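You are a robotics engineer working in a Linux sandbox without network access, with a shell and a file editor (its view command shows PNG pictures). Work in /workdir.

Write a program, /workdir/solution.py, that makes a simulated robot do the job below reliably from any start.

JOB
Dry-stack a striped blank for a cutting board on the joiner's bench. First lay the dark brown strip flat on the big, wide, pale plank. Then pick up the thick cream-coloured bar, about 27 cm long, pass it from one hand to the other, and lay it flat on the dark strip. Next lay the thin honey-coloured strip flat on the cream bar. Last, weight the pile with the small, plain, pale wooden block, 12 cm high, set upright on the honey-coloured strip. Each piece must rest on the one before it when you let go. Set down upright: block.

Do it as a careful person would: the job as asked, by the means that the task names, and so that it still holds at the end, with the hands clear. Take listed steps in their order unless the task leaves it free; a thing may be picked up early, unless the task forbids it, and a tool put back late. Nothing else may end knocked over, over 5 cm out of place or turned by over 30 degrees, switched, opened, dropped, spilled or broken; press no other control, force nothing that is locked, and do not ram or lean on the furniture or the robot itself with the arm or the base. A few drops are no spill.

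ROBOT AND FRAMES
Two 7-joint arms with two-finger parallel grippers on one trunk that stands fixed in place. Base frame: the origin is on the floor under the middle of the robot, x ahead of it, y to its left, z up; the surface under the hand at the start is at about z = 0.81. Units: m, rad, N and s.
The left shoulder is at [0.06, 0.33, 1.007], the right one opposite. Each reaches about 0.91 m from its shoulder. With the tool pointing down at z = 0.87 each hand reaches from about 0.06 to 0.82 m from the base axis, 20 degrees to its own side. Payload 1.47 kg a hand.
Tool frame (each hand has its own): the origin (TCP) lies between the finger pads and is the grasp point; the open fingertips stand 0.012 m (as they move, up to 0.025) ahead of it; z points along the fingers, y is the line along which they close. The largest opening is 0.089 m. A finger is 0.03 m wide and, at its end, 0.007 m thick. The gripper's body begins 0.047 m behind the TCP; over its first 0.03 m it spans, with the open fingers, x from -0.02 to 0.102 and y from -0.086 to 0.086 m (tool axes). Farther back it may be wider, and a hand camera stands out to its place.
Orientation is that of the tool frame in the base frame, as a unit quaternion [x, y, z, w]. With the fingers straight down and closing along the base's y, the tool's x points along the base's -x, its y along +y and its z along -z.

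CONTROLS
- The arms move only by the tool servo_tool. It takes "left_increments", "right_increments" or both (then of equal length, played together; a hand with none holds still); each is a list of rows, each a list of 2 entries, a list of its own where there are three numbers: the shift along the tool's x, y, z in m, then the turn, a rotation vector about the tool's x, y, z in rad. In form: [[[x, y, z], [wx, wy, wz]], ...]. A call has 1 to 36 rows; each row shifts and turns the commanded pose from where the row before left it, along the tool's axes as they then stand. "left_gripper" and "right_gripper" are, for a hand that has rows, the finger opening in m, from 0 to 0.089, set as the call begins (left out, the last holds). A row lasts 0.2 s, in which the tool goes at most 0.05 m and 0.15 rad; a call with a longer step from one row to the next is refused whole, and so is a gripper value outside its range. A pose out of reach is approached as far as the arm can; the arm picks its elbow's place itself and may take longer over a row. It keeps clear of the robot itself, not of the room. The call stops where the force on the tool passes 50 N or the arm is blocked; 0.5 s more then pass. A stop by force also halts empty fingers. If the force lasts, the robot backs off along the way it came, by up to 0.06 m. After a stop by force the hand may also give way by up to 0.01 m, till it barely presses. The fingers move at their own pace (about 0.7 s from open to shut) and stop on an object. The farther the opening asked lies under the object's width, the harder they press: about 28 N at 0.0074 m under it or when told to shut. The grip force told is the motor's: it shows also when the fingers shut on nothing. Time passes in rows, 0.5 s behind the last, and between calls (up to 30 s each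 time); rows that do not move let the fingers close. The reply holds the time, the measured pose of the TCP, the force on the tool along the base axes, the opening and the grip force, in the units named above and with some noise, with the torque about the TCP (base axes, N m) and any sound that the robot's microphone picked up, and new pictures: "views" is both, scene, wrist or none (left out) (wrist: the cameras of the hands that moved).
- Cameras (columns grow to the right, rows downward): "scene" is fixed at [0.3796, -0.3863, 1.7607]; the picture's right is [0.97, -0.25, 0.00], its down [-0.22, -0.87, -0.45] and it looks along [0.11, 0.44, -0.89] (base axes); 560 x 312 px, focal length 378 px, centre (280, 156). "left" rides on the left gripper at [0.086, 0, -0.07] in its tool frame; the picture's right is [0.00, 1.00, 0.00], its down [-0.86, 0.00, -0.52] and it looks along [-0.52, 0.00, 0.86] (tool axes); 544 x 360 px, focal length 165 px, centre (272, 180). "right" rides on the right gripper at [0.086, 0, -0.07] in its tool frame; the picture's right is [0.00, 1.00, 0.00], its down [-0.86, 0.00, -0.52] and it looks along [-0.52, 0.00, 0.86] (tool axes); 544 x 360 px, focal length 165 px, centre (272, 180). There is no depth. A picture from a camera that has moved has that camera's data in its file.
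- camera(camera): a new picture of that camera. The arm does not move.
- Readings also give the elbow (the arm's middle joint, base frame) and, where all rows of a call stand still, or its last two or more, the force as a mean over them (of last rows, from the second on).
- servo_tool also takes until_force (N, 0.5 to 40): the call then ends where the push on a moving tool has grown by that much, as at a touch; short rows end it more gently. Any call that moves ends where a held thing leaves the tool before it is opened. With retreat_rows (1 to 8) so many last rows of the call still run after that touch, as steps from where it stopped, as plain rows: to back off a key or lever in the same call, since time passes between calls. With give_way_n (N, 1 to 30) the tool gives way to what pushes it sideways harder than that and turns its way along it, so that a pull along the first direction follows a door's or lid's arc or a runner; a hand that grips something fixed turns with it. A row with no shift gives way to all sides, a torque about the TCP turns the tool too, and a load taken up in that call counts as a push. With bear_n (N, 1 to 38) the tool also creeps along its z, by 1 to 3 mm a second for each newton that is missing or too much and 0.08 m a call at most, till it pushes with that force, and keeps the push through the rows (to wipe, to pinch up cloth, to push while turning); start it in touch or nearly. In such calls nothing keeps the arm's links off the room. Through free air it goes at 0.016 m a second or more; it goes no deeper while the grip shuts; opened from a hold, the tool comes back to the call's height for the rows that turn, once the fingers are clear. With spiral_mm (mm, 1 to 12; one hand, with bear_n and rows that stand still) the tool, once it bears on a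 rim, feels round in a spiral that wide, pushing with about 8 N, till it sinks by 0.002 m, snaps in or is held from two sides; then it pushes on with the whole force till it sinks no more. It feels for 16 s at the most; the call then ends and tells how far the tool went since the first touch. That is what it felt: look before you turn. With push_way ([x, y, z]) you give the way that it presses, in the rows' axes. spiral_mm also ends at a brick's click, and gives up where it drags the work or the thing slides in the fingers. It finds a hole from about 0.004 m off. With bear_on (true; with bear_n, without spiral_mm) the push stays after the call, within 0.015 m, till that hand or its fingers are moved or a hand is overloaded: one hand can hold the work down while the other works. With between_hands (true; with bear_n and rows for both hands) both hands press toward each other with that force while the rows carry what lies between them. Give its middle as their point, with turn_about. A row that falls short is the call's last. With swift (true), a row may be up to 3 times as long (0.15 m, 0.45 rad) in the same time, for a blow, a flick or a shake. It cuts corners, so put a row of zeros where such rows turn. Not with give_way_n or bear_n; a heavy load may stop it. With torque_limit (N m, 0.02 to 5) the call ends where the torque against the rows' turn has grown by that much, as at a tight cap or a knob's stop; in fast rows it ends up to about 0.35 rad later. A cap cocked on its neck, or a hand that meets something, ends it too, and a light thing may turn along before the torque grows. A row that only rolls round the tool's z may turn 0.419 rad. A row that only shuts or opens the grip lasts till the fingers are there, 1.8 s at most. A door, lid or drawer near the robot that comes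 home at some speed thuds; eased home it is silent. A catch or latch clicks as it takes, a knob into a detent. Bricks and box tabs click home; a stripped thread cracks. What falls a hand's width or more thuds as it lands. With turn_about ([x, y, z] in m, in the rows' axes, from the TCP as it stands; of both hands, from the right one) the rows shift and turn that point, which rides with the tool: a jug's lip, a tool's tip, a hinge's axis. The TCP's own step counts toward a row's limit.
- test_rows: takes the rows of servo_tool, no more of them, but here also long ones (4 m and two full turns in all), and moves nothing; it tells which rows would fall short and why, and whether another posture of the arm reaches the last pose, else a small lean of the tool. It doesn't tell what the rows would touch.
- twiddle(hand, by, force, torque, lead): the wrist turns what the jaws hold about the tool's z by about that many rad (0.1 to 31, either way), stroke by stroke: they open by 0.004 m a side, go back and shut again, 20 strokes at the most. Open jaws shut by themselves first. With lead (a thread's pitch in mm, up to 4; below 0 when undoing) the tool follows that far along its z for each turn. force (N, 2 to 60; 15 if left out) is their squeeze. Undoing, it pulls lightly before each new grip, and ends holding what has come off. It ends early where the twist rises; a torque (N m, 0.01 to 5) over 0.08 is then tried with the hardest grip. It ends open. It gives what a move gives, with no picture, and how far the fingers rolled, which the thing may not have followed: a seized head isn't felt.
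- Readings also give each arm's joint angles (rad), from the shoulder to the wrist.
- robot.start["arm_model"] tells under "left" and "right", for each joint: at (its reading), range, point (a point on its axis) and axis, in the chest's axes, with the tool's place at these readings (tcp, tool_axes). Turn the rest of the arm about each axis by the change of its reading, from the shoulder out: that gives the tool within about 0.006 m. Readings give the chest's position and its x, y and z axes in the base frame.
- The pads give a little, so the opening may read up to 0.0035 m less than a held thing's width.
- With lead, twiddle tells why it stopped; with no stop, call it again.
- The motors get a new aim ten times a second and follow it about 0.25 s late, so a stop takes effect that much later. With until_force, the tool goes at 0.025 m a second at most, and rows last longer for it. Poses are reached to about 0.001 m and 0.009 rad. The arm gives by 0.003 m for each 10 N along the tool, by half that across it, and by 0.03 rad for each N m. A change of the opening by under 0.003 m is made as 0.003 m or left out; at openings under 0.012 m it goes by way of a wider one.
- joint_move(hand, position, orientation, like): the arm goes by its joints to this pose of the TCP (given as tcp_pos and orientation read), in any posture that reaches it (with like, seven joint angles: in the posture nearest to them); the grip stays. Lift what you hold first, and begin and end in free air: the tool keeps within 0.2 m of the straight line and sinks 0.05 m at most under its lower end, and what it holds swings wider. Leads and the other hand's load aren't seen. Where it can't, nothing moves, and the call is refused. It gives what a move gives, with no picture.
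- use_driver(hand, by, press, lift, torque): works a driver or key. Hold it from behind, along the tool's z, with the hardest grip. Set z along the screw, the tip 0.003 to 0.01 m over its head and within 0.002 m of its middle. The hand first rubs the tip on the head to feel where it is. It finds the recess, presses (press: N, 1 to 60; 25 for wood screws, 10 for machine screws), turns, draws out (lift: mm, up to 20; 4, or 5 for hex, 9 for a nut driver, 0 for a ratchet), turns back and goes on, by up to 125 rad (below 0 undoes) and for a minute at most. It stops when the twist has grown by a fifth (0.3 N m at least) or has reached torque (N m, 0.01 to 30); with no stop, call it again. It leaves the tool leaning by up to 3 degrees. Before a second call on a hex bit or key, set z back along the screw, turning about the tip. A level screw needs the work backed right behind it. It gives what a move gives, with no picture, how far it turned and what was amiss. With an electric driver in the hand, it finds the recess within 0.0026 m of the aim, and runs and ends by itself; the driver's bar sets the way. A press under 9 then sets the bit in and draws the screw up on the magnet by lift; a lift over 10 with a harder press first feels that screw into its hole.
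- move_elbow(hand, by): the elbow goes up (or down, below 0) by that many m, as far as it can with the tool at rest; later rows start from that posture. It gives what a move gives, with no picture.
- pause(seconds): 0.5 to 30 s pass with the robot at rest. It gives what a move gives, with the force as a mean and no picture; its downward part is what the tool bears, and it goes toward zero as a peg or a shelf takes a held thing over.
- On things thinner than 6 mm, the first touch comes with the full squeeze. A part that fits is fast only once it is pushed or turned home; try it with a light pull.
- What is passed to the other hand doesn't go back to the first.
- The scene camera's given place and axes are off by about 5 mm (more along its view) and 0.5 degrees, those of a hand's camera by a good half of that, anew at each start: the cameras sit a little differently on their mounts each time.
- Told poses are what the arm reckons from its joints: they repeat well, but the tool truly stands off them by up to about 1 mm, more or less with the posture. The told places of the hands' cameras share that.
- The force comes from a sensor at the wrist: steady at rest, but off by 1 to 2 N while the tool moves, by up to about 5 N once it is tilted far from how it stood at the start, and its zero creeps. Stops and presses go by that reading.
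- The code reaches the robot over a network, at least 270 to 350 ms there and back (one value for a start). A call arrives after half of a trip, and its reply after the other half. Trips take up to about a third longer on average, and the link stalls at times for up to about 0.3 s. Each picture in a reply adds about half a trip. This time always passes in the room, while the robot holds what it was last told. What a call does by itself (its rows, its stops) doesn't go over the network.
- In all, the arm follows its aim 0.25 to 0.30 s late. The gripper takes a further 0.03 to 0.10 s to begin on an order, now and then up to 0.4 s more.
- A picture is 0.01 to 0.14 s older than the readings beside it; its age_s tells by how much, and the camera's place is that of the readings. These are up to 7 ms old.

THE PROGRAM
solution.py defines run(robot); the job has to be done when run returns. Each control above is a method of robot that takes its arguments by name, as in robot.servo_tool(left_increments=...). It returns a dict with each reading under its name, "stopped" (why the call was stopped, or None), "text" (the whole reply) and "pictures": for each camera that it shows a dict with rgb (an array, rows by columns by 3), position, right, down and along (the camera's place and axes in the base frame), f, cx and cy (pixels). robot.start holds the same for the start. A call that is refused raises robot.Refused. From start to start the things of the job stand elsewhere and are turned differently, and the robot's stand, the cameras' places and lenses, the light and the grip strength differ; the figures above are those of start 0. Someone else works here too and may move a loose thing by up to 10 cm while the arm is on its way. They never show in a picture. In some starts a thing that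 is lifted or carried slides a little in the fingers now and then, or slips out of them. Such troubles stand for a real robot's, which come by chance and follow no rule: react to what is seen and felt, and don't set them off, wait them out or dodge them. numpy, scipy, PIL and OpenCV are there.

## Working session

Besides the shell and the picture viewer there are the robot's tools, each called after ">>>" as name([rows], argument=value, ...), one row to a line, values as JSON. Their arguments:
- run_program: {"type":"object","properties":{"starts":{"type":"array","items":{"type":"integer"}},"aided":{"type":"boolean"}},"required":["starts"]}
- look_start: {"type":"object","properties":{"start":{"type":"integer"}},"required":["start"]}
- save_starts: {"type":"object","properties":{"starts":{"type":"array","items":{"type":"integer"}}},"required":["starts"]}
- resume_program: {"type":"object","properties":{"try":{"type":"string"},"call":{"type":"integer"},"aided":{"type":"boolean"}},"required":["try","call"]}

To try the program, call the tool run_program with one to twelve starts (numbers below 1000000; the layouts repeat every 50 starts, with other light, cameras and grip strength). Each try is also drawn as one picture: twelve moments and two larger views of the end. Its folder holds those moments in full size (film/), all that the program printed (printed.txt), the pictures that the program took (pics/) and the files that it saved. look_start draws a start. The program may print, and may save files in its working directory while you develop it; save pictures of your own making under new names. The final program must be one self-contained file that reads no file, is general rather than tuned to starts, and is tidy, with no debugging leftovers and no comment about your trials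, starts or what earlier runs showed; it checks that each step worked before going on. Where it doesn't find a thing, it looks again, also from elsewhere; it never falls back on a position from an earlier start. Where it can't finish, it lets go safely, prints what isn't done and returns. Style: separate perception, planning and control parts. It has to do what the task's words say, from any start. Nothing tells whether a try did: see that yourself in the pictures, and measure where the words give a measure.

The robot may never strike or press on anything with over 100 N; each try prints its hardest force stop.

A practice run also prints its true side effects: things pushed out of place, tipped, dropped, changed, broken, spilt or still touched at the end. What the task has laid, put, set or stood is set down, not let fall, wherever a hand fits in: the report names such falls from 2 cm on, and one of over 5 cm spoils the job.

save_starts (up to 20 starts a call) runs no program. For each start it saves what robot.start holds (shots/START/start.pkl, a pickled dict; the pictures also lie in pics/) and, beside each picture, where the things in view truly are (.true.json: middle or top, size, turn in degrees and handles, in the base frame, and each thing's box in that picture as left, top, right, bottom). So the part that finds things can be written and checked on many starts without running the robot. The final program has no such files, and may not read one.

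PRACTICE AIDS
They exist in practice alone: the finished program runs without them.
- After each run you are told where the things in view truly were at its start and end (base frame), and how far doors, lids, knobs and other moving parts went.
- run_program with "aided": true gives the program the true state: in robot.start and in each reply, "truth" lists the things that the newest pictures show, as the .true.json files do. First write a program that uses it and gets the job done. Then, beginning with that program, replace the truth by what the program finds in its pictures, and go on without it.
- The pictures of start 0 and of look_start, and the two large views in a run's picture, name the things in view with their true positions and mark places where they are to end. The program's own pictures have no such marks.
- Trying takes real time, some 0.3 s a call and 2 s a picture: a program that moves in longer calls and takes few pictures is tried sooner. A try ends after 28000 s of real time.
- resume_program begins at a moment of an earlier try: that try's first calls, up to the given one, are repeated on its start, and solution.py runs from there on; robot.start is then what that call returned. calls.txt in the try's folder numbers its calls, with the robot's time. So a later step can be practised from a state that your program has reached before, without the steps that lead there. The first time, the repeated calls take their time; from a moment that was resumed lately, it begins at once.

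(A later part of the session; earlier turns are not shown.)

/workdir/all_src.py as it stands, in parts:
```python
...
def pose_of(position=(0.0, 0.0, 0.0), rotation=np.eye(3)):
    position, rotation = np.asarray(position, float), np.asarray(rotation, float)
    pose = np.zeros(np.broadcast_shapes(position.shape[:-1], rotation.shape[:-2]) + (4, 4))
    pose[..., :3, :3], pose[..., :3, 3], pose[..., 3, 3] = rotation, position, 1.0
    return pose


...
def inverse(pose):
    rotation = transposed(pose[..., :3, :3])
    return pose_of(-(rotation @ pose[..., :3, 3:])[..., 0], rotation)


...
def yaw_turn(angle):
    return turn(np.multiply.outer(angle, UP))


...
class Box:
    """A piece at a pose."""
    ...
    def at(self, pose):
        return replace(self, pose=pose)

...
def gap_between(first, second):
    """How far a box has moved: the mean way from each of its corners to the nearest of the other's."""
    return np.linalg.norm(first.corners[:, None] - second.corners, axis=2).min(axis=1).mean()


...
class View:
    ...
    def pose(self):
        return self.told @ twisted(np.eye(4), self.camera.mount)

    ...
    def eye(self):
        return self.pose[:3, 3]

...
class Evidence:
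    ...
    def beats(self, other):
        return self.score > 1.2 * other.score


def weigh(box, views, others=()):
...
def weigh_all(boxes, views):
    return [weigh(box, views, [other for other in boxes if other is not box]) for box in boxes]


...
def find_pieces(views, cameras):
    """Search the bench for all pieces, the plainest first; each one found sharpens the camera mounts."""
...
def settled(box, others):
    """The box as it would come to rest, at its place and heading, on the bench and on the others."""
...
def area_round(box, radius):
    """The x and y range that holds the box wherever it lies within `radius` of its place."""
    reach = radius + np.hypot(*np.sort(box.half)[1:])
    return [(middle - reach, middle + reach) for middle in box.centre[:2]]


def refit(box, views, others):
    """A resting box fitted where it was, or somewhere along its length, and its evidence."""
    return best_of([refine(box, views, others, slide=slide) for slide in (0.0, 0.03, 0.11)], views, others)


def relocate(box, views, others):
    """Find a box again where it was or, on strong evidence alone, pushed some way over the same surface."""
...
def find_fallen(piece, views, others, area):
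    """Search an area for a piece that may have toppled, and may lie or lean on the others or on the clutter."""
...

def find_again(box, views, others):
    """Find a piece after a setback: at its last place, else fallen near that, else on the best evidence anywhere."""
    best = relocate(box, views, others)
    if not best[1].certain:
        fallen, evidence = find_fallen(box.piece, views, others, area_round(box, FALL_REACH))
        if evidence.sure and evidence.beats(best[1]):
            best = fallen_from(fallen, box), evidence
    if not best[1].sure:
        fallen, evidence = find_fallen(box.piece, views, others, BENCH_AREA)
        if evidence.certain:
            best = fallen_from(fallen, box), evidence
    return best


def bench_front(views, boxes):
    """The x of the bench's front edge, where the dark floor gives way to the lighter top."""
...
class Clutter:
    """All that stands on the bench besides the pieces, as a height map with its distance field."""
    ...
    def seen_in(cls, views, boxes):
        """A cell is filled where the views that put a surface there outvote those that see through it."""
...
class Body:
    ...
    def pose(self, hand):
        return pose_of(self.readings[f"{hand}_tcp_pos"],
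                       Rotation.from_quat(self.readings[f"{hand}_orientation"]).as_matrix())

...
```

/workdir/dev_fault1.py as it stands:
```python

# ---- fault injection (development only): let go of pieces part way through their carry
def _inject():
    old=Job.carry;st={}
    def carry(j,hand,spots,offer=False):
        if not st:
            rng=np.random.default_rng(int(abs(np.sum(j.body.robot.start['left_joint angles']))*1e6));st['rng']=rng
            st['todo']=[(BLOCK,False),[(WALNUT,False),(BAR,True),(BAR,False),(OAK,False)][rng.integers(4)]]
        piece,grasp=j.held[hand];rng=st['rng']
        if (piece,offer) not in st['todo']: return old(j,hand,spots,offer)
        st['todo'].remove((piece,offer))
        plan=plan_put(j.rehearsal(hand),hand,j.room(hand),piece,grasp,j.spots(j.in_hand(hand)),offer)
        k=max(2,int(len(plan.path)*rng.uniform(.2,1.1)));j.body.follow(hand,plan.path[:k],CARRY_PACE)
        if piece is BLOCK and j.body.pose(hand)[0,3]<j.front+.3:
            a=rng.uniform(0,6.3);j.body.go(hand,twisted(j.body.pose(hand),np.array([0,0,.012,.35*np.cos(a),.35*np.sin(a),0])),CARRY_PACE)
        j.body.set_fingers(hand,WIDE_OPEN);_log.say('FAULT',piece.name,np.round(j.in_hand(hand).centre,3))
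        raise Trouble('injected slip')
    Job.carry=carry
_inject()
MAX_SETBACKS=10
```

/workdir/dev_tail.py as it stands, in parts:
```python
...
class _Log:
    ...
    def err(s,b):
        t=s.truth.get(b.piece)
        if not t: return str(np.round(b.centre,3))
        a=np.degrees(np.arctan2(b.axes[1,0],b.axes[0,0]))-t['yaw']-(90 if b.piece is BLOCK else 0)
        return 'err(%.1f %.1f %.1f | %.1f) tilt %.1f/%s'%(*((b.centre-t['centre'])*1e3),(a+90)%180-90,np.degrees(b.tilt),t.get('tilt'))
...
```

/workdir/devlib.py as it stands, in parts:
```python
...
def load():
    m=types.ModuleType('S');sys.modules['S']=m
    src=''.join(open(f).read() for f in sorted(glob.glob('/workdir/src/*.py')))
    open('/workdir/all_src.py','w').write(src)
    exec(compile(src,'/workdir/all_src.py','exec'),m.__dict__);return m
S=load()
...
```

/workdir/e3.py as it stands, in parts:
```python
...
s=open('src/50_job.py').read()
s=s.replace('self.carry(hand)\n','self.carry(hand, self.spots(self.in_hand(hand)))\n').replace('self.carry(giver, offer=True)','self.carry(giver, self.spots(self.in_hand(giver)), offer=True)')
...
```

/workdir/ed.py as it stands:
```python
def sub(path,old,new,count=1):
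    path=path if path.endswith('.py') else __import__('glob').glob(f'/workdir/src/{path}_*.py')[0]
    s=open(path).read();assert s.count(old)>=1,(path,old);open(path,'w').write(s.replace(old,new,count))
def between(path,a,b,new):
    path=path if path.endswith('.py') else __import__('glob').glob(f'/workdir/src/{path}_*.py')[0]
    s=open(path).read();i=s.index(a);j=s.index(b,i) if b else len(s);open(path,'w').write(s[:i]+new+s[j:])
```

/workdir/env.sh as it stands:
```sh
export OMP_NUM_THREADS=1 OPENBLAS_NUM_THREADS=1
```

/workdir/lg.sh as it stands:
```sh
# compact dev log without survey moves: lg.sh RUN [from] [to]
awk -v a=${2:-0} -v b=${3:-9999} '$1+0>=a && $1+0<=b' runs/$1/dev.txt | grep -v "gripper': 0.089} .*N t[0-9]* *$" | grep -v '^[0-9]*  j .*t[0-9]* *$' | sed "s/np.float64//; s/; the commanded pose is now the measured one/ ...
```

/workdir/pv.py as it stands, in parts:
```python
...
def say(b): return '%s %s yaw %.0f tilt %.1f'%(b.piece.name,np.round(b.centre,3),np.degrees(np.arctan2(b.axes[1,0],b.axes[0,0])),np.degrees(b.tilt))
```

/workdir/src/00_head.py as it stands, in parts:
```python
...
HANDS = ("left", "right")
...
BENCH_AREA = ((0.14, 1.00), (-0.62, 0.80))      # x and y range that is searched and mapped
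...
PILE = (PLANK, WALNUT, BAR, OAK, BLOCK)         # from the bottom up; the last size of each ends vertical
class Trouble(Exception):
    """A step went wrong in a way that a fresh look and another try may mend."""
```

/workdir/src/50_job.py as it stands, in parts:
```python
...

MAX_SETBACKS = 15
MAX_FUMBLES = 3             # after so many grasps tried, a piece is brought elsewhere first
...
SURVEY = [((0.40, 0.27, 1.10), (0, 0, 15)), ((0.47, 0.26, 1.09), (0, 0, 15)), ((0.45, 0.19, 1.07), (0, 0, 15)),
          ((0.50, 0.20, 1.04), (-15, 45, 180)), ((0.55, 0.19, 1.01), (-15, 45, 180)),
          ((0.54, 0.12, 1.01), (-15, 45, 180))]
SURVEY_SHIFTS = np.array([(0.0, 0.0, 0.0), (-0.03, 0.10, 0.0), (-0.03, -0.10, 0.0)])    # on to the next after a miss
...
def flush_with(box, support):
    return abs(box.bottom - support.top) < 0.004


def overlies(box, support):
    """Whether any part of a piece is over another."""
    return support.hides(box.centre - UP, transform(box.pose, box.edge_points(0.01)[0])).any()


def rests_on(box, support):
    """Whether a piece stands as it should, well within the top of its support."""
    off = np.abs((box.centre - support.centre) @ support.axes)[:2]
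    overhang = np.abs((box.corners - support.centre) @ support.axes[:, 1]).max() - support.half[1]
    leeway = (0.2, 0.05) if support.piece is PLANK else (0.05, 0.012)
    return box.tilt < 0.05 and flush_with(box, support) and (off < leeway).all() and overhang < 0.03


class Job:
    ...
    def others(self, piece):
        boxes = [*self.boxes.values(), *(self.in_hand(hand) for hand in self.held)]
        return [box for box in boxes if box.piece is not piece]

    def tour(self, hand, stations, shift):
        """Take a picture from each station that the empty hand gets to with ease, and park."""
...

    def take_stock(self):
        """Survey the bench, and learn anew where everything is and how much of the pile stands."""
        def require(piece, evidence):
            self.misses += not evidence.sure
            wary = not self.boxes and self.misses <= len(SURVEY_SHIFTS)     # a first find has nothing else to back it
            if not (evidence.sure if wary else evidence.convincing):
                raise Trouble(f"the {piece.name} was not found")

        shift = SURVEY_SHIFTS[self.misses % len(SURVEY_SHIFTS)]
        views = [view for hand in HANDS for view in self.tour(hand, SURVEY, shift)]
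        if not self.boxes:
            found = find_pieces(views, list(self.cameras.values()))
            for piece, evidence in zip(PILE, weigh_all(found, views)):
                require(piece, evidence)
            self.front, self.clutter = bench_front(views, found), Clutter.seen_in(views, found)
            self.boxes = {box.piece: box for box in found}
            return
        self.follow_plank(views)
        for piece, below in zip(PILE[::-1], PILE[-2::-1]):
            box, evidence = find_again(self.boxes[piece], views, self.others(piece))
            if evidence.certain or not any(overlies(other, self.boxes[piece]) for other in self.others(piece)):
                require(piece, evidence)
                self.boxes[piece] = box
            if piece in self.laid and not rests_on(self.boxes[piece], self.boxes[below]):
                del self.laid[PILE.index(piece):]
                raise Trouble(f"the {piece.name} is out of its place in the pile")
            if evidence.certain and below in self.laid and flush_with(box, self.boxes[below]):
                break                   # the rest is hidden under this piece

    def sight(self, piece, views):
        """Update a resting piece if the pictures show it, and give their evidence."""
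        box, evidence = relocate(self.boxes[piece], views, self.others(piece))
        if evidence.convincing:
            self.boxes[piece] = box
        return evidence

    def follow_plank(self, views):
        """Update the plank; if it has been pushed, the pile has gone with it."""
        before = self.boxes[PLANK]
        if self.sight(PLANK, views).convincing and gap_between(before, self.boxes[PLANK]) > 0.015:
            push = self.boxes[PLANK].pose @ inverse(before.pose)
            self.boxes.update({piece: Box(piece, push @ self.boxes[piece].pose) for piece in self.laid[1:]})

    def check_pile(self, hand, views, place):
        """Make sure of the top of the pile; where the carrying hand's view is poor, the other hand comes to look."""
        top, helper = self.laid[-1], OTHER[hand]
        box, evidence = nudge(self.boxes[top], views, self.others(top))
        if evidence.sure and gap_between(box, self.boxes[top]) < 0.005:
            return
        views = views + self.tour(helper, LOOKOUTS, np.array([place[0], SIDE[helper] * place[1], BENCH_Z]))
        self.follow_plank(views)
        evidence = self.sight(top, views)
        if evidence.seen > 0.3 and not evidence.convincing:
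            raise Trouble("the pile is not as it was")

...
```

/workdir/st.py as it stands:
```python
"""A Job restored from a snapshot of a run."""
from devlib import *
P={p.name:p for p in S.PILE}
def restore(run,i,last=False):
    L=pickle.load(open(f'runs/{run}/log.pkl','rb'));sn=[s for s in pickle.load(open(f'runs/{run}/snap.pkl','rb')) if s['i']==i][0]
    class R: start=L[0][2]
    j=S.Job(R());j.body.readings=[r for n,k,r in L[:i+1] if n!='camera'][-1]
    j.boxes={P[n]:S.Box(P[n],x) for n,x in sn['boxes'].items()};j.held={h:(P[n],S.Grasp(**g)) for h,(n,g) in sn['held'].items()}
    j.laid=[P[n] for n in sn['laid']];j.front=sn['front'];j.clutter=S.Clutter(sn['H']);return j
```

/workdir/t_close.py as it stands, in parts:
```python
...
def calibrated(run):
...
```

```bash
cd /workdir && . ./env.sh && python3 - <<'EOF'
from ed import *
between('50','''    def take_stock(self):''','''    def sight(self''','''    def take_stock(self):
        """Survey the bench, and learn anew where everything is and how much of the pile stands."""
        def require(findings):
            self.misses += not all(evidence.sure for evidence in findings.values())
            wary = not self.boxes and self.misses <= len(SURVEY_SHIFTS)     # a first find has nothing else to back it
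            for piece, evidence in findings.items():
                if not (evidence.sure if wary else evidence.convincing):
                    raise Trouble(f"the {piece.name} was not found")

        shift = SURVEY_SHIFTS[self.misses % len(SURVEY_SHIFTS)]
        views = [view for hand in HANDS for view in self.tour(hand, SURVEY, shift)]
        if self.boxes:
            require(self.review(views))
        else:
            found = find_pieces(views, list(self.cameras.values()))
            require(dict(zip(PILE, weigh_all(found, views))))
            self.front, self.clutter = bench_front(views, found), Clutter.seen_in(views, found)
            self.boxes = {box.piece: box for box in found}

    def review(self, views):
        """Find the pieces again, from the top down, and give the evidence for those that no other covers."""
        self.follow_plank(views)
        findings = {}
        for piece, below in zip(PILE[::-1], PILE[-2::-1]):
            covered = any(overlies(other, self.boxes[piece]) for other in self.others(piece))
            box, evidence = find_again(self.boxes[piece], views, self.others(piece), nearby=covered)
            if not covered:
                findings[piece] = evidence
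            if evidence.certain if covered else evidence.convincing:
                self.boxes[piece] = box
            if piece in self.laid and not rests_on(self.boxes[piece], self.boxes[below]):
                del self.laid[PILE.index(piece):]
                raise Trouble(f"the {piece.name} is out of its place in the pile")
            if all(each.certain for each in findings.values()) and below in self.laid and flush_with(
                    self.boxes[piece], self.boxes[below]):
                break                   # the rest is hidden under this piece
        return findings

''')
sub('25','''def find_again(box, views, others):
    """Find a piece after a setback: at its last place, else fallen near that, else on the best evidence anywhere."""''',
'''def find_again(box, views, others, nearby):
    """Find a piece after a setback: at its last place, else fallen near that, else (unless `nearby`) anywhere."""''')
sub('25','''    if not best[1].sure:
        fallen, evidence = find_fallen(box.piece, views, others, BENCH_AREA)''','''    if not (best[1].sure or nearby):
        fallen, evidence = find_fallen(box.piece, views, others, BENCH_AREA)''')
EOF
sed -n 30,80p devlib.py; cat > x_265.py <<'EOF'
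from t_close import *
from st import restore
from pv import say
import time
run='027_start265';L,V,cams=calibrated(run)
sn=[s['i'] for s in pickle.load(open(f'runs/{run}/snap.pkl','rb'))];j=restore(run,sn[-1]);j.cameras=cams
j.held={};b=S.Box(S.BLOCK,S.pose_of((.5075,.127,.89),S.yaw_turn(np.radians(85))));j.boxes[S.BLOCK]=S.settled(b,j.others(S.BLOCK))
print(*map(say,j.boxes.values()),sep='\n')
for a,b in ((286,320),(321,352)):
    vs=[V[i]() for i in sorted(V) if a<=i<=b];t=time.time()
    try: f=j.review(vs);print(len(vs),{p.name:round(e.score,2) for p,e in f.items()},time.time()-t)
    except S.Trouble as e: print(e)
    print(*map(say,j.boxes.values()),sep='\n',flush=True)
EOF
timeout 560 python3 x_265.py
```

```text
        c,_=cv2.findContours(cv2.resize((v.clear>.5).astype(np.uint8),im.shape[1::-1]),cv2.RETR_LIST,cv2.CHAIN_APPROX_SIMPLE);cv2.drawContours(im,c,-1,(255,100,0),1)
    for b in boxes:
        o=S.Outline.of(b,v,[x for x in boxes if x is not b and x.piece is not b.piece])
        for u in v.project(S.transform(b.pose,o.local))[0]: cv2.circle(im,tuple(np.round(((u+.5)*k-.5)*16).astype(int)),12,(0,255,0),-1,cv2.LINE_AA,4)
    return im
def err(b,t):
    a=np.degrees(np.arctan2(b.axes[1,0],b.axes[0,0])-np.arctan2(t.axes[1,0],t.axes[0,0]));a=(a+90)%180-90
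    return '(%5.1f %5.1f %4.1f)'%(*((b.centre-t.centre)[:2]*1e3),a)

def fitted(n,pat='runs/005_start%d'):
    L=pickle.load(open(pat%n+'/log.pkl','rb'));V,cams=views_of(L,False)
    P,M,W=pickle.load(open(pat%n+'/fit.pkl','rb'))
    for c,m,w in zip(cams.values(),M,W): c.mount=m;c.white=w
    return L,V,[S.Box(p,x) for p,x in zip(S.PILE,P)]
def draw_map(Hm,things,k=4):
    im=cv2.applyColorMap(np.uint8(np.clip((Hm-S.BENCH_Z)/0.2*255,0,255)),cv2.COLORMAP_JET)*(Hm>0)[...,None].astype(np.uint8)
    im=cv2.resize(im,None,fx=k,fy=k,interpolation=cv2.INTER_NEAREST)
    for t in things:
        if 'size' not in t or t['centre'][2]>1.1 or t['centre'][2]<0.8: continue
        c=np.array([[a*t['size'][0]/2,b*t['size'][1]/2,0] for a,b in ((-1,-1),(-1,1),(1,1),(1,-1))])@S.yaw_turn(np.radians(t['yaw'])).T+t['centre']
        cv2.polylines(im,[np.int32((c-S.Clutter.CORNER)[:,[1,0]]/0.01*k)],True,(255,255,255),1)
    return np.ascontiguousarray(im[::-1,::-1])
def load_log(run):
    L=pickle.load(open(f'runs/{run}/log.pkl','rb'))
    for _,_,r in L:
        for p in r.get('pictures',{}).values():
            if p['rgb'].ndim<3: p['rgb']=cv2.imdecode(p['rgb'],1)
    return L
def log_views(L):
    """index -> View, plus cameras; each view has .truth (boxes) and .state"""
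    st=L[0][2];arms={h:S.Arm(h,st) for h in S.HANDS};cams={h:S.Camera() for h in S.HANDS};V={};r=st
    for i,(name,k,rep) in enumerate(L):
        if name!='camera': r=rep
        if name=='camera':
            h=k['camera'];o=S.OTHER[h]
            V[i]=(lambda h=h,o=o,r=r,rep=rep:_mk(cams,arms,h,o,r,rep))
    return V,cams
def _mk(cams,arms,h,o,r,rep):
    sp=np.concatenate([arms[o].spheres(np.array(r[o+'_joint angles'])),S.placed_spheres(tool(r,o),S.hand_spheres(r[o+'_opening']))])
    v=S.View(cams[h],rep['pictures'][h],tool(r,h),min(r[h+'_opening'],.089),sp);v.rgb=rep['pictures'][h]['rgb'];v.hand=h;v.state=r;v.things=rep.get('truth') or [];v.truth=true_boxes(v.things);return v
plank [0.462 0.27  0.82 ] yaw 89 tilt 0.0
dark strip [0.461 0.181 0.837] yaw 89 tilt 0.0
cream bar [0.462 0.181 0.855] yaw 90 tilt 0.0
honey strip [0.463 0.182 0.873] yaw 90 tilt 0.0
block [0.507 0.127 0.936] yaw 86 tilt 45.6
the honey strip is out of its place in the pile
plank [0.462 0.269 0.82 ] yaw 89 tilt 0.0
dark strip [0.461 0.181 0.837] yaw 89 tilt 0.0
cream bar [0.462 0.181 0.855] yaw 90 tilt 0.0
honey strip [0.441 0.184 0.873] yaw 82 tilt 0.0
block [ 0.297 -0.001  0.83 ] yaw 89 tilt 90.0
12 {'block': np.float64(0.22), 'honey strip': np.float64(0.5)} 171.5700399875641
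plank [0.462 0.269 0.82 ] yaw 89 tilt 0.0
dark strip [0.461 0.181 0.837] yaw 89 tilt 0.0
cream bar [0.462 0.181 0.855] yaw 90 tilt 0.0
honey strip [0.441 0.184 0.873] yaw 82 tilt 0.0
block [ 0.296 -0.001  0.83 ] yaw 89 tilt 90.0
```

```bash
cd /workdir && . ./env.sh && cat > x_265b.py <<'EOF'
from t_close import *
from st import restore
from pv import say
import time
run=sys.argv[1];L,V,cams=calibrated(run)
k=int([l for l in open(f'runs/{run}/dev.txt') if 'FAULT sweep' in l][0].split()[0])
sn=[s['i'] for s in pickle.load(open(f'runs/{run}/snap.pkl','rb')) if s['i']<k];j=restore(run,sn[-1]);j.cameras=cams
vs=[V[i]() for i in sorted(V) if i>k][:12];T={}
for v in vs: T.update(v.truth)
j.held={};j.boxes[S.BLOCK]=S.settled(T[S.BLOCK],j.others(S.BLOCK));print(run,say(j.boxes[S.BLOCK]))
for p in j.laid[:0:-1]:
    t=time.time();b,e=S.relocate(j.boxes[p],vs,j.others(p));print(' ',p.name,'before',err(j.boxes[p],T[p]) if p in T else '','after',err(b,T[p]) if p in T else say(b),'e%.2f t%.2f s%.2f =%.2f'%(e.edges,e.tint,e.seen,e.score),'%.1fs'%(time.time()-t))
    if e.sure: j.boxes[p]=b
if len(sys.argv)>2:
    b,e=S.find_fallen(S.BLOCK,vs,j.others(S.BLOCK),S.area_round(T[S.BLOCK],.1));print(say(b),e)
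EOF
(python3 x_265b.py 027_start265 1; python3 x_265b.py 027_start297) > s1.txt 2>&1 & (python3 x_265b.py 027_start263; python3 x_265b.py 027_start264) > s2.txt 2>&1; wait; cat s1.txt s2.txt
```

```text
027_start265 block [0.51  0.127 0.935] yaw 85 tilt 46.6
  honey strip before ( 22.9  -1.4  7.7) after (  0.6   0.7 -0.3) e0.54 t0.73 s1.00 =0.54 2.5s
  cream bar before ( 22.4  -1.6  8.7) after ( 22.7  -1.9  6.8) e0.15 t0.08 s0.65 =0.06 2.5s
  dark strip before ( 17.1  -0.8  5.6) after ( 15.9  -1.0  4.2) e0.15 t0.50 s0.24 =0.09 1.8s
block [0.34  0.075 0.887] yaw 89 tilt 10.0 Evidence(edges=np.float64(0.23390826297148992), tint=np.float32(0.6911342), seen=np.float64(1.0))
027_start297 block [0.469 0.249 0.89 ] yaw -103 tilt 0.0
  honey strip before ( 13.2  -0.2 -4.8) after (  1.1  -0.6 -0.5) e0.55 t0.70 s1.00 =0.55 2.1s
  cream bar before ( 13.4  -0.0 -4.8) after ( 13.8   0.3 -4.4) e0.31 t0.00 s0.73 =0.09 2.3s
  dark strip before (  0.9  -1.1 -0.1) after ( -0.4   1.9  0.6) e0.31 t0.50 s0.27 =0.19 2.3s
027_start263 block [0.432 0.244 0.89 ] yaw -98 tilt 0.0
  honey strip before ( 23.0  -0.7 -7.5) after (  1.0  -0.1 -0.1) e0.57 t0.64 s1.00 =0.54 2.1s
  cream bar before ( 21.6   0.5 -7.0) after ( 19.5   1.1 -5.3) e0.32 t0.00 s0.68 =0.10 2.4s
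  dark strip before (  1.9  -0.6 -0.2) after (  4.6   2.6 -1.1) e0.40 t0.50 s0.23 =0.23 2.3s
027_start264 block [0.535 0.103 0.89 ] yaw 86 tilt 0.0
  honey strip before ( 11.8  -1.5  4.6) after ( -0.6  -0.1  0.6) e0.55 t0.78 s1.00 =0.55 2.6s
  cream bar before ( 10.1  -0.8  4.1) after (  8.6  -1.5  4.0) e0.26 t0.01 s0.77 =0.08 2.6s
  dark strip before (  1.1  -0.8 -0.1) after (  1.6   1.4 -1.1) e0.36 t0.50 s0.27 =0.22 2.9s
```

```bash
cd /workdir && . ./env.sh && python3 - <<'EOF'
from ed import *
between('50','''        self.follow_plank(views)
        findings = {}''','''    def sight(self''','''        self.follow_plank(views)
        self.follow_pile(views)
        findings = {}
        for piece, below in zip(PILE[::-1], PILE[-2::-1]):
            covered = any(overlies(other, self.boxes[piece]) for other in self.others(piece))
            box, evidence = find_again(self.boxes[piece], views, self.others(piece), nearby=covered)
            if not covered:
                findings[piece] = evidence
            if evidence.certain if covered else evidence.convincing:
                self.boxes[piece] = box
            hides_the_rest = below in self.laid and flush_with(self.boxes[piece], self.boxes[below])
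            if hides_the_rest and all(each.certain for each in findings.values()):
                break
        for below, piece in zip(self.laid, self.laid[1:]):
            if not rests_on(self.boxes[piece], self.boxes[below]):
                del self.laid[PILE.index(piece):]
                raise Trouble(f"the {piece.name} is out of its place in the pile")
        return findings

''')
sub('50','''    def check_pile(self''','''    def follow_pile(self, views):
        """Update the pile as far down as it has been pushed; a half hidden piece is sought under the one on it."""
        push = np.eye(4)
        for piece in self.laid[:0:-1]:
            before = self.boxes[piece]
            box, evidence = relocate(before.at(push @ before.pose), views, self.others(piece))
            if not evidence.sure or gap_between(box, before) < 0.008:
                return
            self.boxes[piece], push = box, box.pose @ inverse(before.pose)

    def check_pile(self''')
EOF
cat > x_265c.py <<'EOF'
from t_close import *
from st import restore
from pv import say
import time
run=sys.argv[1];L,V,cams=calibrated(run)
k=int([l for l in open(f'runs/{run}/dev.txt') if 'FAULT sweep' in l][0].split()[0])
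sn=[s['i'] for s in pickle.load(open(f'runs/{run}/snap.pkl','rb')) if s['i']<k];j=restore(run,sn[-1]);j.cameras=cams
vs=[V[i]() for i in sorted(V) if i>k][:12];T={}
for v in vs: T.update(v.truth)
p=list(j.held.values())[0][0];j.held={};j.boxes[p]=S.settled(T[p],j.others(p));print(run,say(j.boxes[p]))
for n in range(2):
    t=time.time();ok=False
    try: f=j.review(vs);print(' ',{p.name:round(float(e.score),2) for p,e in f.items()});ok=True
    except S.Trouble as e: print(' ',e)
    print('  ',*[err(j.boxes[p],T[p])+'z%.0f'%(1e3*(j.boxes[p].centre-T[p].centre)[2]) if p in T else '?' for p in S.PILE[1:]],len(j.laid),'%.0fs'%(time.time()-t),flush=True)
    if ok: break
EOF
(for r in 265 297 266; do python3 x_265c.py 027_start$r; done) > s1.txt 2>&1 & (for r in 263 264 267; do python3 x_265c.py 027_start$r; done) > s2.txt 2>&1; wait; cat s1.txt s2.txt
```

```text
027_start265 block [0.51  0.127 0.935] yaw 85 tilt 46.6
  the honey strip is out of its place in the pile
   ( 17.1  -0.8  5.6)z0 ( 22.4  -1.6  8.7)z0 (  0.6   0.7 -0.3)z0 (  0.0   0.0 -0.0)z45 3 198s
  {'block': 0.11}
   ( 17.1  -0.8  5.6)z0 ( 22.4  -1.6  8.7)z0 (  0.6   0.7 -0.3)z0 (  0.0   0.0 -0.0)z45 3 213s
027_start297 block [0.469 0.249 0.89 ] yaw -103 tilt 0.0
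  {'block': 0.52, 'honey strip': 0.55}
   (  0.9  -1.1 -0.1)z0 ( 13.4  -0.0 -4.8)z0 (  1.1  -0.6 -0.5)z0 (  0.3  -0.0  0.1)z0 4 6s
027_start266 honey strip [0.419 0.217 0.873] yaw 74 tilt 0.0
  the cream bar is out of its place in the pile
   ( 12.3  -2.1 -4.9)z0 ( -2.9  -1.2  0.4)z6 ( -1.2   0.2 -0.0)z0 ( -1.3   0.4  1.0)z0 2 43s
  {'block': 0.46, 'honey strip': 0.6, 'cream bar': 0.52}
   ( 12.1  -1.7 -5.1)z0 (  0.4   0.3  0.4)z1 ( -1.2   0.2 -0.0)z0 ( -1.3   0.4  1.0)z0 2 22s
027_start263 block [0.432 0.244 0.89 ] yaw -98 tilt 0.0
  the honey strip is out of its place in the pile
   (  1.9  -0.6 -0.2)z-0 ( 21.6   0.5 -7.0)z-0 (  0.9  -0.1 -0.1)z-0 ( -0.9   0.6  1.0)z-0 3 6s
  {'block': 0.47, 'honey strip': 0.54}
   (  1.9  -0.6 -0.2)z-0 ( 21.6   0.5 -7.0)z-0 (  0.9  -0.1 -0.1)z-0 ( -0.9   0.6  1.0)z-0 3 5s
027_start264 block [0.535 0.103 0.89 ] yaw 86 tilt 0.0
  {'block': 0.46, 'honey strip': 0.55}
   (  1.1  -0.8 -0.1)z0 ( 10.1  -0.8  4.1)z0 ( -0.6  -0.1  0.6)z0 ( -0.9  -0.2  0.2)z0 4 7s
027_start267 honey strip [0.418 0.154 0.863] yaw -100 tilt 36.3
  the cream bar is out of its place in the pile
   ( -1.7   1.6 -5.1)z-0 ( -3.2  -0.7  0.5)z5 ( -0.0   0.8  0.6)z-0 (  0.3   0.9  0.8)z0 2 32s
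  {'block': 0.48, 'honey strip': 0.57, 'cream bar': 0.42}
   ( 10.4  -0.6 -4.7)z-0 ( -3.2  -0.7  0.5)z5 ( -0.0   0.8  0.6)z-0 (  0.3   0.9  0.8)z0 2 8s
```

```bash
cd /workdir && . ./env.sh && cat > x_265d.py <<'EOF'
from t_close import *
from st import restore
from pv import say
run=sys.argv[1];L,V,cams=calibrated(run)
k=int([l for l in open(f'runs/{run}/dev.txt') if 'FAULT sweep' in l][0].split()[0])
sn=[s['i'] for s in pickle.load(open(f'runs/{run}/snap.pkl','rb')) if s['i']<k];j=restore(run,sn[-1]);j.cameras=cams
vs=[V[i]() for i in sorted(V) if i>k][:12];T={}
for v in vs: T.update(v.truth)
j.held={};j.boxes[S.BLOCK]=S.settled(T[S.BLOCK],j.others(S.BLOCK));print(run)
push=np.eye(4);ev=lambda e:'e%.2f t%.2f s%.2f =%.2f'%(e.edges,e.tint,e.seen,e.score)
for p in j.laid[:0:-1]:
    before=j.boxes[p];g=before.at(push@before.pose)
    b,e=(S.relocate if p is S.OAK else S.refit)(g,vs,j.others(p));b0,e0=S.refit(before,vs,j.others(p))
    print(' ',p.name,'guess',err(g,T[p]),ev(S.weigh(g,vs,j.others(p))),'fit',err(b,T[p]),ev(e),'| stay',err(before,T[p]),ev(S.weigh(before,vs,j.others(p))),'fit',ev(e0))
    j.boxes[p]=b;push=b.pose@S.inverse(before.pose)
EOF
(for r in 265 297; do python3 x_265d.py 027_start$r; done) > s1.txt 2>&1 & (for r in 263 264; do python3 x_265d.py 027_start$r; done) > s2.txt 2>&1; wait; cat s1.txt s2.txt
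```

```text
027_start265
  honey strip guess ( 22.9  -1.4  7.7) e0.15 t0.53 s0.91 =0.13 fit (  0.6   0.7 -0.3) e0.54 t0.73 s1.00 =0.54 | stay ( 22.9  -1.4  7.7) e0.15 t0.53 s0.91 =0.13 fit e0.16 t0.53 s0.91 =0.13
  cream bar guess (  0.2   0.6  0.7) e0.33 t0.50 s1.00 =0.26 fit ( -0.7   0.2  0.6) e0.35 t0.50 s1.00 =0.28 | stay ( 22.4  -1.6  8.7) e0.13 t0.07 s0.66 =0.05 fit e0.15 t0.08 s0.65 =0.06
  dark strip guess ( -6.1   1.2 -2.5) e0.25 t0.50 s0.14 =0.13 fit ( -5.6   2.2 -2.2) e0.27 t0.50 s0.22 =0.15 | stay ( 17.1  -0.8  5.6) e0.18 t0.00 s0.55 =0.06 fit e0.19 t0.00 s0.55 =0.06
027_start297
  honey strip guess ( 13.2  -0.2 -4.8) e0.28 t0.49 s1.00 =0.22 fit (  1.1  -0.6 -0.5) e0.55 t0.70 s1.00 =0.55 | stay ( 13.2  -0.2 -4.8) e0.28 t0.49 s1.00 =0.22 fit e0.30 t0.49 s1.00 =0.23
  cream bar guess (  1.5  -0.5 -0.5) e0.37 t0.50 s1.00 =0.30 fit (  0.3  -0.3 -0.2) e0.40 t0.50 s1.00 =0.32 | stay ( 13.4  -0.0 -4.8) e0.31 t0.00 s0.74 =0.09 fit e0.31 t0.00 s0.73 =0.09
  dark strip guess (-12.0  -1.4  4.5) e0.40 t0.50 s0.14 =0.20 fit (-12.0  -0.2  4.8) e0.41 t0.50 s0.27 =0.25 | stay (  0.9  -1.1 -0.1) e0.35 t0.01 s0.57 =0.11 fit e0.36 t0.02 s0.54 =0.11
027_start263
  honey strip guess ( 23.0  -0.7 -7.5) e0.24 t0.33 s1.00 =0.15 fit (  1.0  -0.1 -0.1) e0.57 t0.64 s1.00 =0.54 | stay ( 23.0  -0.7 -7.5) e0.24 t0.33 s1.00 =0.15 fit e0.28 t0.33 s1.00 =0.18
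  cream bar guess (  0.0   0.9  0.4) e0.35 t0.50 s1.00 =0.28 fit ( -0.1  -0.5  0.7) e0.38 t0.50 s1.00 =0.30 | stay ( 21.6   0.5 -7.0) e0.27 t0.02 s0.68 =0.09 fit e0.32 t0.00 s0.68 =0.10
  dark strip guess (-19.3  -1.8  7.6) e0.33 t0.50 s0.16 =0.18 fit (-24.7   5.5 10.8) e0.25 t0.50 s0.47 =0.20 | stay (  1.9  -0.6 -0.2) e0.29 t0.12 s0.57 =0.12 fit e0.35 t0.19 s0.55 =0.17
027_start264
  honey strip guess ( 11.8  -1.5  4.6) e0.25 t0.47 s1.00 =0.19 fit ( -0.6  -0.1  0.6) e0.55 t0.78 s1.00 =0.55 | stay ( 11.8  -1.5  4.6) e0.25 t0.47 s1.00 =0.19 fit e0.27 t0.50 s1.00 =0.22
  cream bar guess ( -2.0   0.7  0.1) e0.33 t0.50 s1.00 =0.26 fit ( -0.8  -1.0 -0.1) e0.41 t0.50 s1.00 =0.33 | stay ( 10.1  -0.8  4.1) e0.23 t0.02 s0.74 =0.07 fit e0.26 t0.01 s0.77 =0.08
  dark strip guess ( -9.8  -1.1 -4.2) e0.28 t0.50 s0.27 =0.17 fit (-10.2   2.5 -4.1) e0.34 t0.50 s0.27 =0.21 | stay (  1.1  -0.8 -0.1) e0.27 t0.01 s0.59 =0.08 fit e0.43 t0.04 s0.51 =0.15
```

```bash
cd /workdir && . ./env.sh && python3 - <<'EOF'
from ed import *
sub('50','''            before = self.boxes[piece]
            box, evidence = relocate(before.at(push @ before.pose), views, self.others(piece))
            if not evidence.sure or gap_between(box, before) < 0.008:
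                return
''','''            before, others = self.boxes[piece], self.others(piece)
            box, evidence = relocate(before.at(push @ before.pose), views, others)
            pushed = gap_between(box, before) > 0.008 and evidence.beats(weigh(before, views, others))
            if not (pushed and evidence.convincing):
                return
''')
EOF
(for r in 265 297 ; do python3 x_265c.py 027_start$r; done) > s1.txt 2>&1 & (for r in 263 264 267 266; do python3 x_265c.py 027_start$r; done) > s2.txt 2>&1; wait; cat s1.txt s2.txt; grep -n -B3 "fell short" runs/027_start267/dev.txt | cut -c1-150; grep "plan_pick cream bar left" runs/027_start267/dev.txt | tail -4
```

```text
027_start265 block [0.51  0.127 0.935] yaw 85 tilt 46.6
  the cream bar is out of its place in the pile
   ( 17.1  -0.8  5.6)z0 ( -0.7   0.2  0.6)z0 (  0.6   0.7 -0.3)z0 ( -0.8  -0.7  0.0)z0 2 64s
  {'block': 0.49, 'honey strip': 0.55}
   ( 17.1  -0.8  5.6)z0 ( -0.7   0.2  0.6)z0 (  0.6   0.7 -0.3)z0 ( -0.8  -0.7  0.0)z0 2 32s
027_start297 block [0.469 0.249 0.89 ] yaw -103 tilt 0.0
  {'block': 0.52, 'honey strip': 0.55}
   (-12.0  -0.2  4.8)z0 (  0.3  -0.3 -0.2)z0 (  1.1  -0.6 -0.5)z0 (  0.3  -0.0  0.1)z0 4 11s
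027_start263 block [0.432 0.244 0.89 ] yaw -98 tilt 0.0
  {'block': 0.47, 'honey strip': 0.54}
   (-24.7   5.5 10.8)z0 ( -0.1  -0.5  0.7)z-0 (  0.9  -0.1 -0.1)z-0 ( -0.8   0.6  0.9)z-0 4 9s
027_start264 block [0.535 0.103 0.89 ] yaw 86 tilt 0.0
  {'block': 0.46, 'honey strip': 0.55}
   (-10.2   2.5 -4.1)z0 ( -0.8  -1.0 -0.1)z0 ( -0.6  -0.1  0.6)z0 ( -0.8  -0.2  0.2)z0 4 10s
027_start267 honey strip [0.418 0.154 0.863] yaw -100 tilt 36.3
  the cream bar is out of its place in the pile
   ( -1.7   1.6 -5.1)z-0 ( -3.2  -0.7  0.5)z5 ( -0.0   0.8  0.6)z-0 (  0.3   0.9  0.8)z0 2 31s
  {'block': 0.48, 'honey strip': 0.57, 'cream bar': 0.42}
   ( -1.7   1.6 -5.1)z-0 ( -3.2  -0.7  0.5)z5 ( -0.0   0.8  0.6)z-0 (  0.3   0.9  0.8)z0 2 8s
027_start266 honey strip [0.419 0.217 0.873] yaw 74 tilt 0.0
  the cream bar is out of its place in the pile
   ( 12.3  -2.1 -4.9)z0 ( -2.9  -1.2  0.4)z6 ( -1.2   0.2 -0.0)z0 ( -1.3   0.4  1.0)z0 2 50s
  {'block': 0.46, 'honey strip': 0.6, 'cream bar': 0.52}
   ( 12.1  -1.7 -5.1)z0 (  0.4   0.3  0.4)z1 ( -1.2   0.2 -0.0)z0 ( -1.3   0.4  1.0)z0 2 25s
465-475  . l 15 {'until_force': 5.0} [ 0.472 -0.061  0.847] F [ 0.3 -0.4  0.7] op 0.0889 0N t1154  
466-476  . l 1 {'left_gripper': 0.045} [ 0.473 -0.061  0.853] F [-0.9  1.4  9. ] op 0.0601 28N t1155  
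467-477  . l 7  [ 0.472 -0.06   0.873] F [ 0.4 -0.5 -1.7] op 0.0601 28N t1158  
468:477 ## Setback: the left hand fell short of its goal.
--
506-520  . l 15 {'until_force': 5.0} [ 0.47  -0.06   0.845] F [ 0.1 -0.2  0.7] op 0.0885 0N t1259  
507-521  . l 1 {'left_gripper': 0.045} [ 0.473 -0.061  0.851] F [-0.2  1.8 10.2] op 0.0601 28N t1260  
508-522  . l 7  [ 0.471 -0.061  0.871] F [ 0.1 -0.3 -1.9] op 0.0601 28N t1263  
509:522 ## Setback: the left hand fell short of its goal.
389 plan_pick cream bar left 2.3 w60+29 off-20 lean19 camU [8.9s]
467 plan_pick cream bar left 1.5 w60+29 off+0 lean7 camU [5.3s]
512 plan_pick cream bar left 1.5 w60+29 off+0 lean5 camU [6.2s]
557 plan_pick cream bar left 1.9 w60+29 off+20 lean17 camT [3.9s]
```

```bash
cd /workdir && sh lg.sh 027_start267 335 470 | grep -v "^[0-9]* \. [lr] [0-9]* \[" | cut -c1-150 | grep -E "TRUTH|##|plan_|find_f|relocate (cream|honey)|until" | head -50
```

```text
337 relocate honey strip 12v moved 0.0 err(0.1 0.9 -0.4 | 0.6) tilt 14.5/14 e0.57 t0.87 s1.00 =0.57 [0.7s]
337 relocate cream bar 12v moved 0.1 err(0.9 0.5 0.2 | 0.4) tilt 13.6/13 e0.55 t0.83 s0.96 =0.55 [0.6s]
337 ## Laying the dark strip.
337 plan_pick honey strip left 1.0 w50+34 off+0 lean14 camT [4.5s]
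337 plan_pick honey strip right 1.0 None [2.7s]
339 relocate honey strip 1v moved 0.2 err(0.2 1.0 -0.4 | 0.6) tilt 14.5/14 e0.67 t0.83 s1.00 =0.67 [0.1s]
345 . l 15 {'until_force': 5.0} [0.424 0.155 0.87 ] F [ 0.1 -0.5 0.8] op 0.0835 0N t818 
346 TRUTH dark strip [0.374, 0.186, 0.837] -95.0 -> [0.369, 0.187, 0.837] -97.0 0
347 TRUTH cream bar [0.326, 0.194, 0.85] 81.0 -> [0.321, 0.195, 0.849] 82.0 17
349 plan_put 0.4 [0.2s]
351 . l 23 {'until_force': 5.0} [ 0.468 -0.161 0.841] F [ 0.5 -1.2 1.7] op 0.0499 28N t833 stopped in row 14 (left hand): TOUCH; the commanded pose no
357 ## Setback: the honey strip was in the way.
389 relocate honey strip 12v moved 0.8 err(0.0 0.7 0.0 | -0.6) e0.52 t0.81 s1.00 =0.52 [1.1s]
389 relocate cream bar 12v moved 3.8 err(6.8 -1.2 1.2 | -0.0) tilt 13.6/17 e0.38 t0.82 s1.00 =0.38 [1.1s]
389 find_fallen cream bar err(-5.5 -2.9 10.5 | -0.1) tilt 6.9/17 e0.38 t0.80 s0.91 =0.38 [17.7s]
389 find_fallen dark strip err(0.3 -9.3 18.0 | 0.4) tilt 90.0/0 e0.19 t0.65 s1.00 =0.18 [19.4s]
389 ## Laying the dark strip.
389 plan_pick cream bar left 2.3 w60+29 off-20 lean19 camU [8.9s]
391 relocate cream bar 1v moved 6.9 err(0.2 1.2 1.2 | 0.3) tilt 13.6/17 e0.48 t0.86 s1.00 =0.48 [0.1s]
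397 . l 15 {'until_force': 5.0} [0.313 0.176 0.871] F [ 0.2 -0.7 0.6] op 0.0889 0N t955 
401 plan_put 2.0 [9.0s]
403 . l 24 {'until_force': 5.0} [ 0.487 -0.054 0.858] F [ 0.1 -0.5 -1.9] op 0.0605 28N t980 stopped in row 9 (left hand): TOUCH; the commanded pose no
409 ## Setback: the cream bar was in the way.
441 relocate honey strip 12v moved 0.4 err(0.2 0.4 0.0 | -0.5) e0.47 t0.78 s0.76 =0.47 [1.0s]
441 relocate cream bar 12v moved 2.5 err(0.8 0.3 -0.1 | 0.1) tilt 5.0/5 e0.59 t0.96 s1.00 =0.59 [0.9s]
441 find_fallen dark strip err(0.1 1.2 0.0 | 0.0) e0.63 t0.86 s1.00 =0.63 [15.0s]
441 ## Laying the dark strip.
441 plan_pick dark strip left 1.3 w50+34 off+0 lean0 cam- [4.7s]
441 plan_pick dark strip right 1.3 None [2.1s]
449 . l 15 {'until_force': 5.0} [0.368 0.188 0.855] F [ 0. -0.5 0.8] op 0.0835 0N t1097 
453 plan_put 0.7 [0.4s]
460 . l 27 {'until_force': 5.0} [0.375 0.185 0.859] F [-0.1 -0.6 0.5] op 0.0499 28N t1118 stopped in row 20 (left hand): TOUCH; the commanded pose now
467 ## Laying the cream bar.
467 plan_pick cream bar left 1.5 w60+29 off+0 lean7 camU [5.3s]
469 relocate cream bar 1v moved 1.0 err(1.6 0.8 -0.1 | 0.1) tilt 5.0/5 e0.70 t0.76 s0.85 =0.70 [0.1s]
```

```bash
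cd /workdir && sed -i 's/^MAX_SETBACKS = 15/MAX_SETBACKS = 20/' src/50_job.py && cp dev_fault.py dev_fault2.py && cp dev_fault1.py dev_fault.py && sed -i 's/^MAX_SETBACKS=10/MAX_SETBACKS=7/' dev_fault.py && ./build.sh fault && awk 'length>120' src/*.py
```

```text
1970 solution.py
```

>>> run_program(starts=[270,271,273,274], aided=true)

```text
start 270: the program ran to its end; ended at 887 s after 349 calls; force stops 0; side effects: beech block tipped; picture: runs/028_start270/film.png
truly, at the start (base frame, m): walnut strip middle [0.48, -0.128, 0.817], turned 0.0 degrees; maple plank middle [0.425, 0.268, 0.82], turned 87.0 degrees; maple offcut middle [0.48, -0.228, 0.821], turned 0.0 degrees; oak strip middle [0.729, 0.036, 0.817], turned 93.0 degrees; beech block middle [0.627, 0.018, 0.87], turned 109.0 degrees; joiner mallet middle [0.524, -0.344, 0.875], turned -90.0 degrees; bench holdfast middle [0.526, -0.418, 0.879], turned -90.0 degrees; pliers middle [0.813, -0.22, 0.878], turned -82.0 degrees; screw carton middle [0.82, -0.238, 0.84], turned -94.0 degrees
truly, at the end (base frame, m): walnut strip middle [0.421, 0.179, 0.837], turned -93.0 degrees; maple plank middle [0.425, 0.268, 0.82], turned 87.0 degrees; maple offcut middle [0.42, 0.179, 0.855], turned 87.0 degrees; oak strip middle [0.421, 0.18, 0.873], turned 87.0 degrees; beech block middle [0.538, 0.165, 0.845], turned 177.0 degrees; belt sander middle [0.527, 0.718, 0.912], turned -90.0 degrees; bench holdfast middle [0.526, -0.418, 0.879], turned -90.0 degrees; joiner mallet middle [0.524, -0.344, 0.875], turned -90.0 degrees; dowel jig middle [0.66, 0.547, 0.875], turned -85.0 degrees; aluminium track middle [0.7, 0.83, 1.175], turned -90.0 degrees
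Laying the dark strip.
Laying the cream bar.
Setback: injected slip.
Laying the cream bar.
Laying the honey strip.
Laying the block.
Setback: injected slip.
Setback: the block was not found.
Setback: the block was not found.
Setback: the block was not found.
Setback: the block was not found.
Setback: the block was not found.
Not done: block

start 271: the program ran to its end; ended at 664 s after 293 calls; force stops 0; side effects: none; picture: runs/028_start271/film.png
truly, at the start (base frame, m): walnut strip middle [0.529, -0.16, 0.817], turned 0.0 degrees; maple plank middle [0.509, 0.22, 0.82], turned -91.0 degrees; maple offcut middle [0.529, -0.26, 0.821], turned 0.0 degrees; oak strip middle [0.776, -0.066, 0.817], turned -15.0 degrees; beech block middle [0.731, 0.097, 0.87], turned 130.0 degrees; ear muffs middle [0.749, 0.32, 0.878], turned -75.0 degrees; long pine plank middle [0.82, 0.25, 1.202], turned -90.0 degrees; joiner mallet middle [0.573, -0.376, 0.875], turned -90.0 degrees
truly, at the end (base frame, m): walnut strip middle [0.508, 0.184, 0.837], turned 89.0 degrees; maple plank middle [0.509, 0.22, 0.82], turned -91.0 degrees; maple offcut middle [0.508, 0.185, 0.855], turned 89.0 degrees; oak strip middle [0.508, 0.185, 0.873], turned 89.0 degrees; beech block middle [0.509, 0.186, 0.94], turned 179.0 degrees; belt sander middle [0.527, 0.718, 0.912], turned -90.0 degrees; bench holdfast middle [0.575, -0.45, 0.879], turned -90.0 degrees; joiner mallet middle [0.573, -0.376, 0.875], turned -90.0 degrees; dowel jig middle [0.709, 0.515, 0.875], turned -85.0 degrees; wood shaving middle [0.482, 0.875, 0.828], turned 141.0 degrees; aluminium track middle [0.7, 0.83, 1.175], turned -90.0 degrees
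Laying the dark strip.
Laying the cream bar.
Setback: the right hand was stopped: stopped in row 9 (right hand): the held thing left the tool; the commanded pose is now the measured one.
Laying the cream bar.
Laying the honey strip.
Setback: injected slip.
Laying the honey strip.
Laying the block.
Setback: injected slip.
Laying the block.
The blank is stacked and weighted.

start 273: the program ran to its end; ended at 670 s after 284 calls; force stops 0; side effects: none; picture: runs/028_start273/film.png
truly, at the start (base frame, m): walnut strip middle [0.43, -0.122, 0.817], turned 0.0 degrees; maple plank middle [0.41, 0.258, 0.82], turned -91.0 degrees; maple offcut middle [0.43, -0.222, 0.821], turned 0.0 degrees; oak strip middle [0.674, -0.017, 0.817], turned -178.0 degrees; beech block middle [0.648, 0.124, 0.87], turned 178.0 degrees; ear muffs middle [0.65, 0.358, 0.878], turned -75.0 degrees; joiner mallet middle [0.474, -0.338, 0.875], turned -90.0 degrees; long pine plank middle [0.77, 0.25, 1.202], turned -90.0 degrees; bench holdfast middle [0.476, -0.412, 0.879], turned -90.0 degrees; dowel jig middle [0.61, 0.553, 0.875], turned -85.0 degrees; long padauk plank middle [0.73, 0.45, 1.235], turned -90.0 degrees; pliers middle [0.763, -0.214, 0.878], turned -82.0 degrees
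truly, at the end (base frame, m): walnut strip middle [0.409, 0.181, 0.837], turned -91.0 degrees; maple plank middle [0.41, 0.258, 0.82], turned -91.0 degrees; maple offcut middle [0.411, 0.183, 0.855], turned 89.0 degrees; bench holdfast middle [0.476, -0.412, 0.879], turned -90.0 degrees; belt sander middle [0.477, 0.718, 0.912], turned -90.0 degrees; joiner mallet middle [0.474, -0.338, 0.875], turned -90.0 degrees; dowel jig middle [0.61, 0.553, 0.875], turned -85.0 degrees; aluminium track middle [0.65, 0.83, 1.175], turned -90.0 degrees; long padauk plank middle [0.73, 0.45, 1.235], turned -90.0 degrees; wood shaving middle [0.485, 0.859, 0.848], turned -70.0 degrees; ear muffs middle [0.65, 0.358, 0.878], turned -75.0 degrees; wood shaving middle [0.507, 0.874, 0.839], turned -126.0 degrees; wood shaving middle [0.416, 0.892, 0.819], turned -2.0 degrees
Laying the dark strip.
Setback: injected slip.
Laying the dark strip.
Laying the cream bar.
Setback: the cream bar has moved under the hand.
Laying the cream bar.
Laying the honey strip.
Laying the block.
Setback: injected slip.
Laying the block.
The blank is stacked and weighted.

start 274: the program ran to its end; ended at 569 s after 243 calls; force stops 0; side effects: none; picture: runs/028_start274/film.png
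truly, at the start (base frame, m): walnut strip middle [0.43, -0.127, 0.817], turned 0.0 degrees; maple plank middle [0.418, 0.303, 0.82], turned 89.0 degrees; maple offcut middle [0.418, -0.234, 0.821], turned 170.0 degrees; oak strip middle [0.688, -0.051, 0.817], turned 175.0 degrees; beech block middle [0.707, 0.061, 0.87], turned -138.0 degrees; joiner mallet middle [0.474, -0.343, 0.875], turned -90.0 degrees; bench holdfast middle [0.476, -0.417, 0.879], turned -90.0 degrees; ear muffs middle [0.65, 0.353, 0.878], turned -75.0 degrees; long pine plank middle [0.77, 0.25, 1.202], turned -90.0 degrees
truly, at the end (base frame, m): walnut strip middle [0.417, 0.184, 0.837], turned -90.0 degrees; maple plank middle [0.418, 0.303, 0.82], turned 89.0 degrees; maple offcut middle [0.416, 0.184, 0.855], turned -90.0 degrees; oak strip middle [0.416, 0.183, 0.873], turned -91.0 degrees; beech block middle [0.418, 0.184, 0.94], turned 179.0 degrees; bench holdfast middle [0.476, -0.417, 0.879], turned -90.0 degrees; joiner mallet middle [0.474, -0.343, 0.875], turned -90.0 degrees; belt sander middle [0.477, 0.718, 0.912], turned -90.0 degrees; dowel jig middle [0.61, 0.548, 0.875], turned -85.0 degrees; aluminium track middle [0.65, 0.83, 1.175], turned -90.0 degrees; long padauk plank middle [0.73, 0.45, 1.235], turned -90.0 degrees; wood shaving middle [0.485, 0.859, 0.848], turned -70.0 degrees; ear muffs middle [0.65, 0.353, 0.878], turned -75.0 degrees; wood shaving middle [0.507, 0.874, 0.839], turned -126.0 degrees
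Laying the dark strip.
Laying the cream bar.
Laying the honey strip.
Setback: injected slip.
Laying the honey strip.
Laying the block.
Setback: injected slip.
Laying the block.
The blank is stacked and weighted.
```

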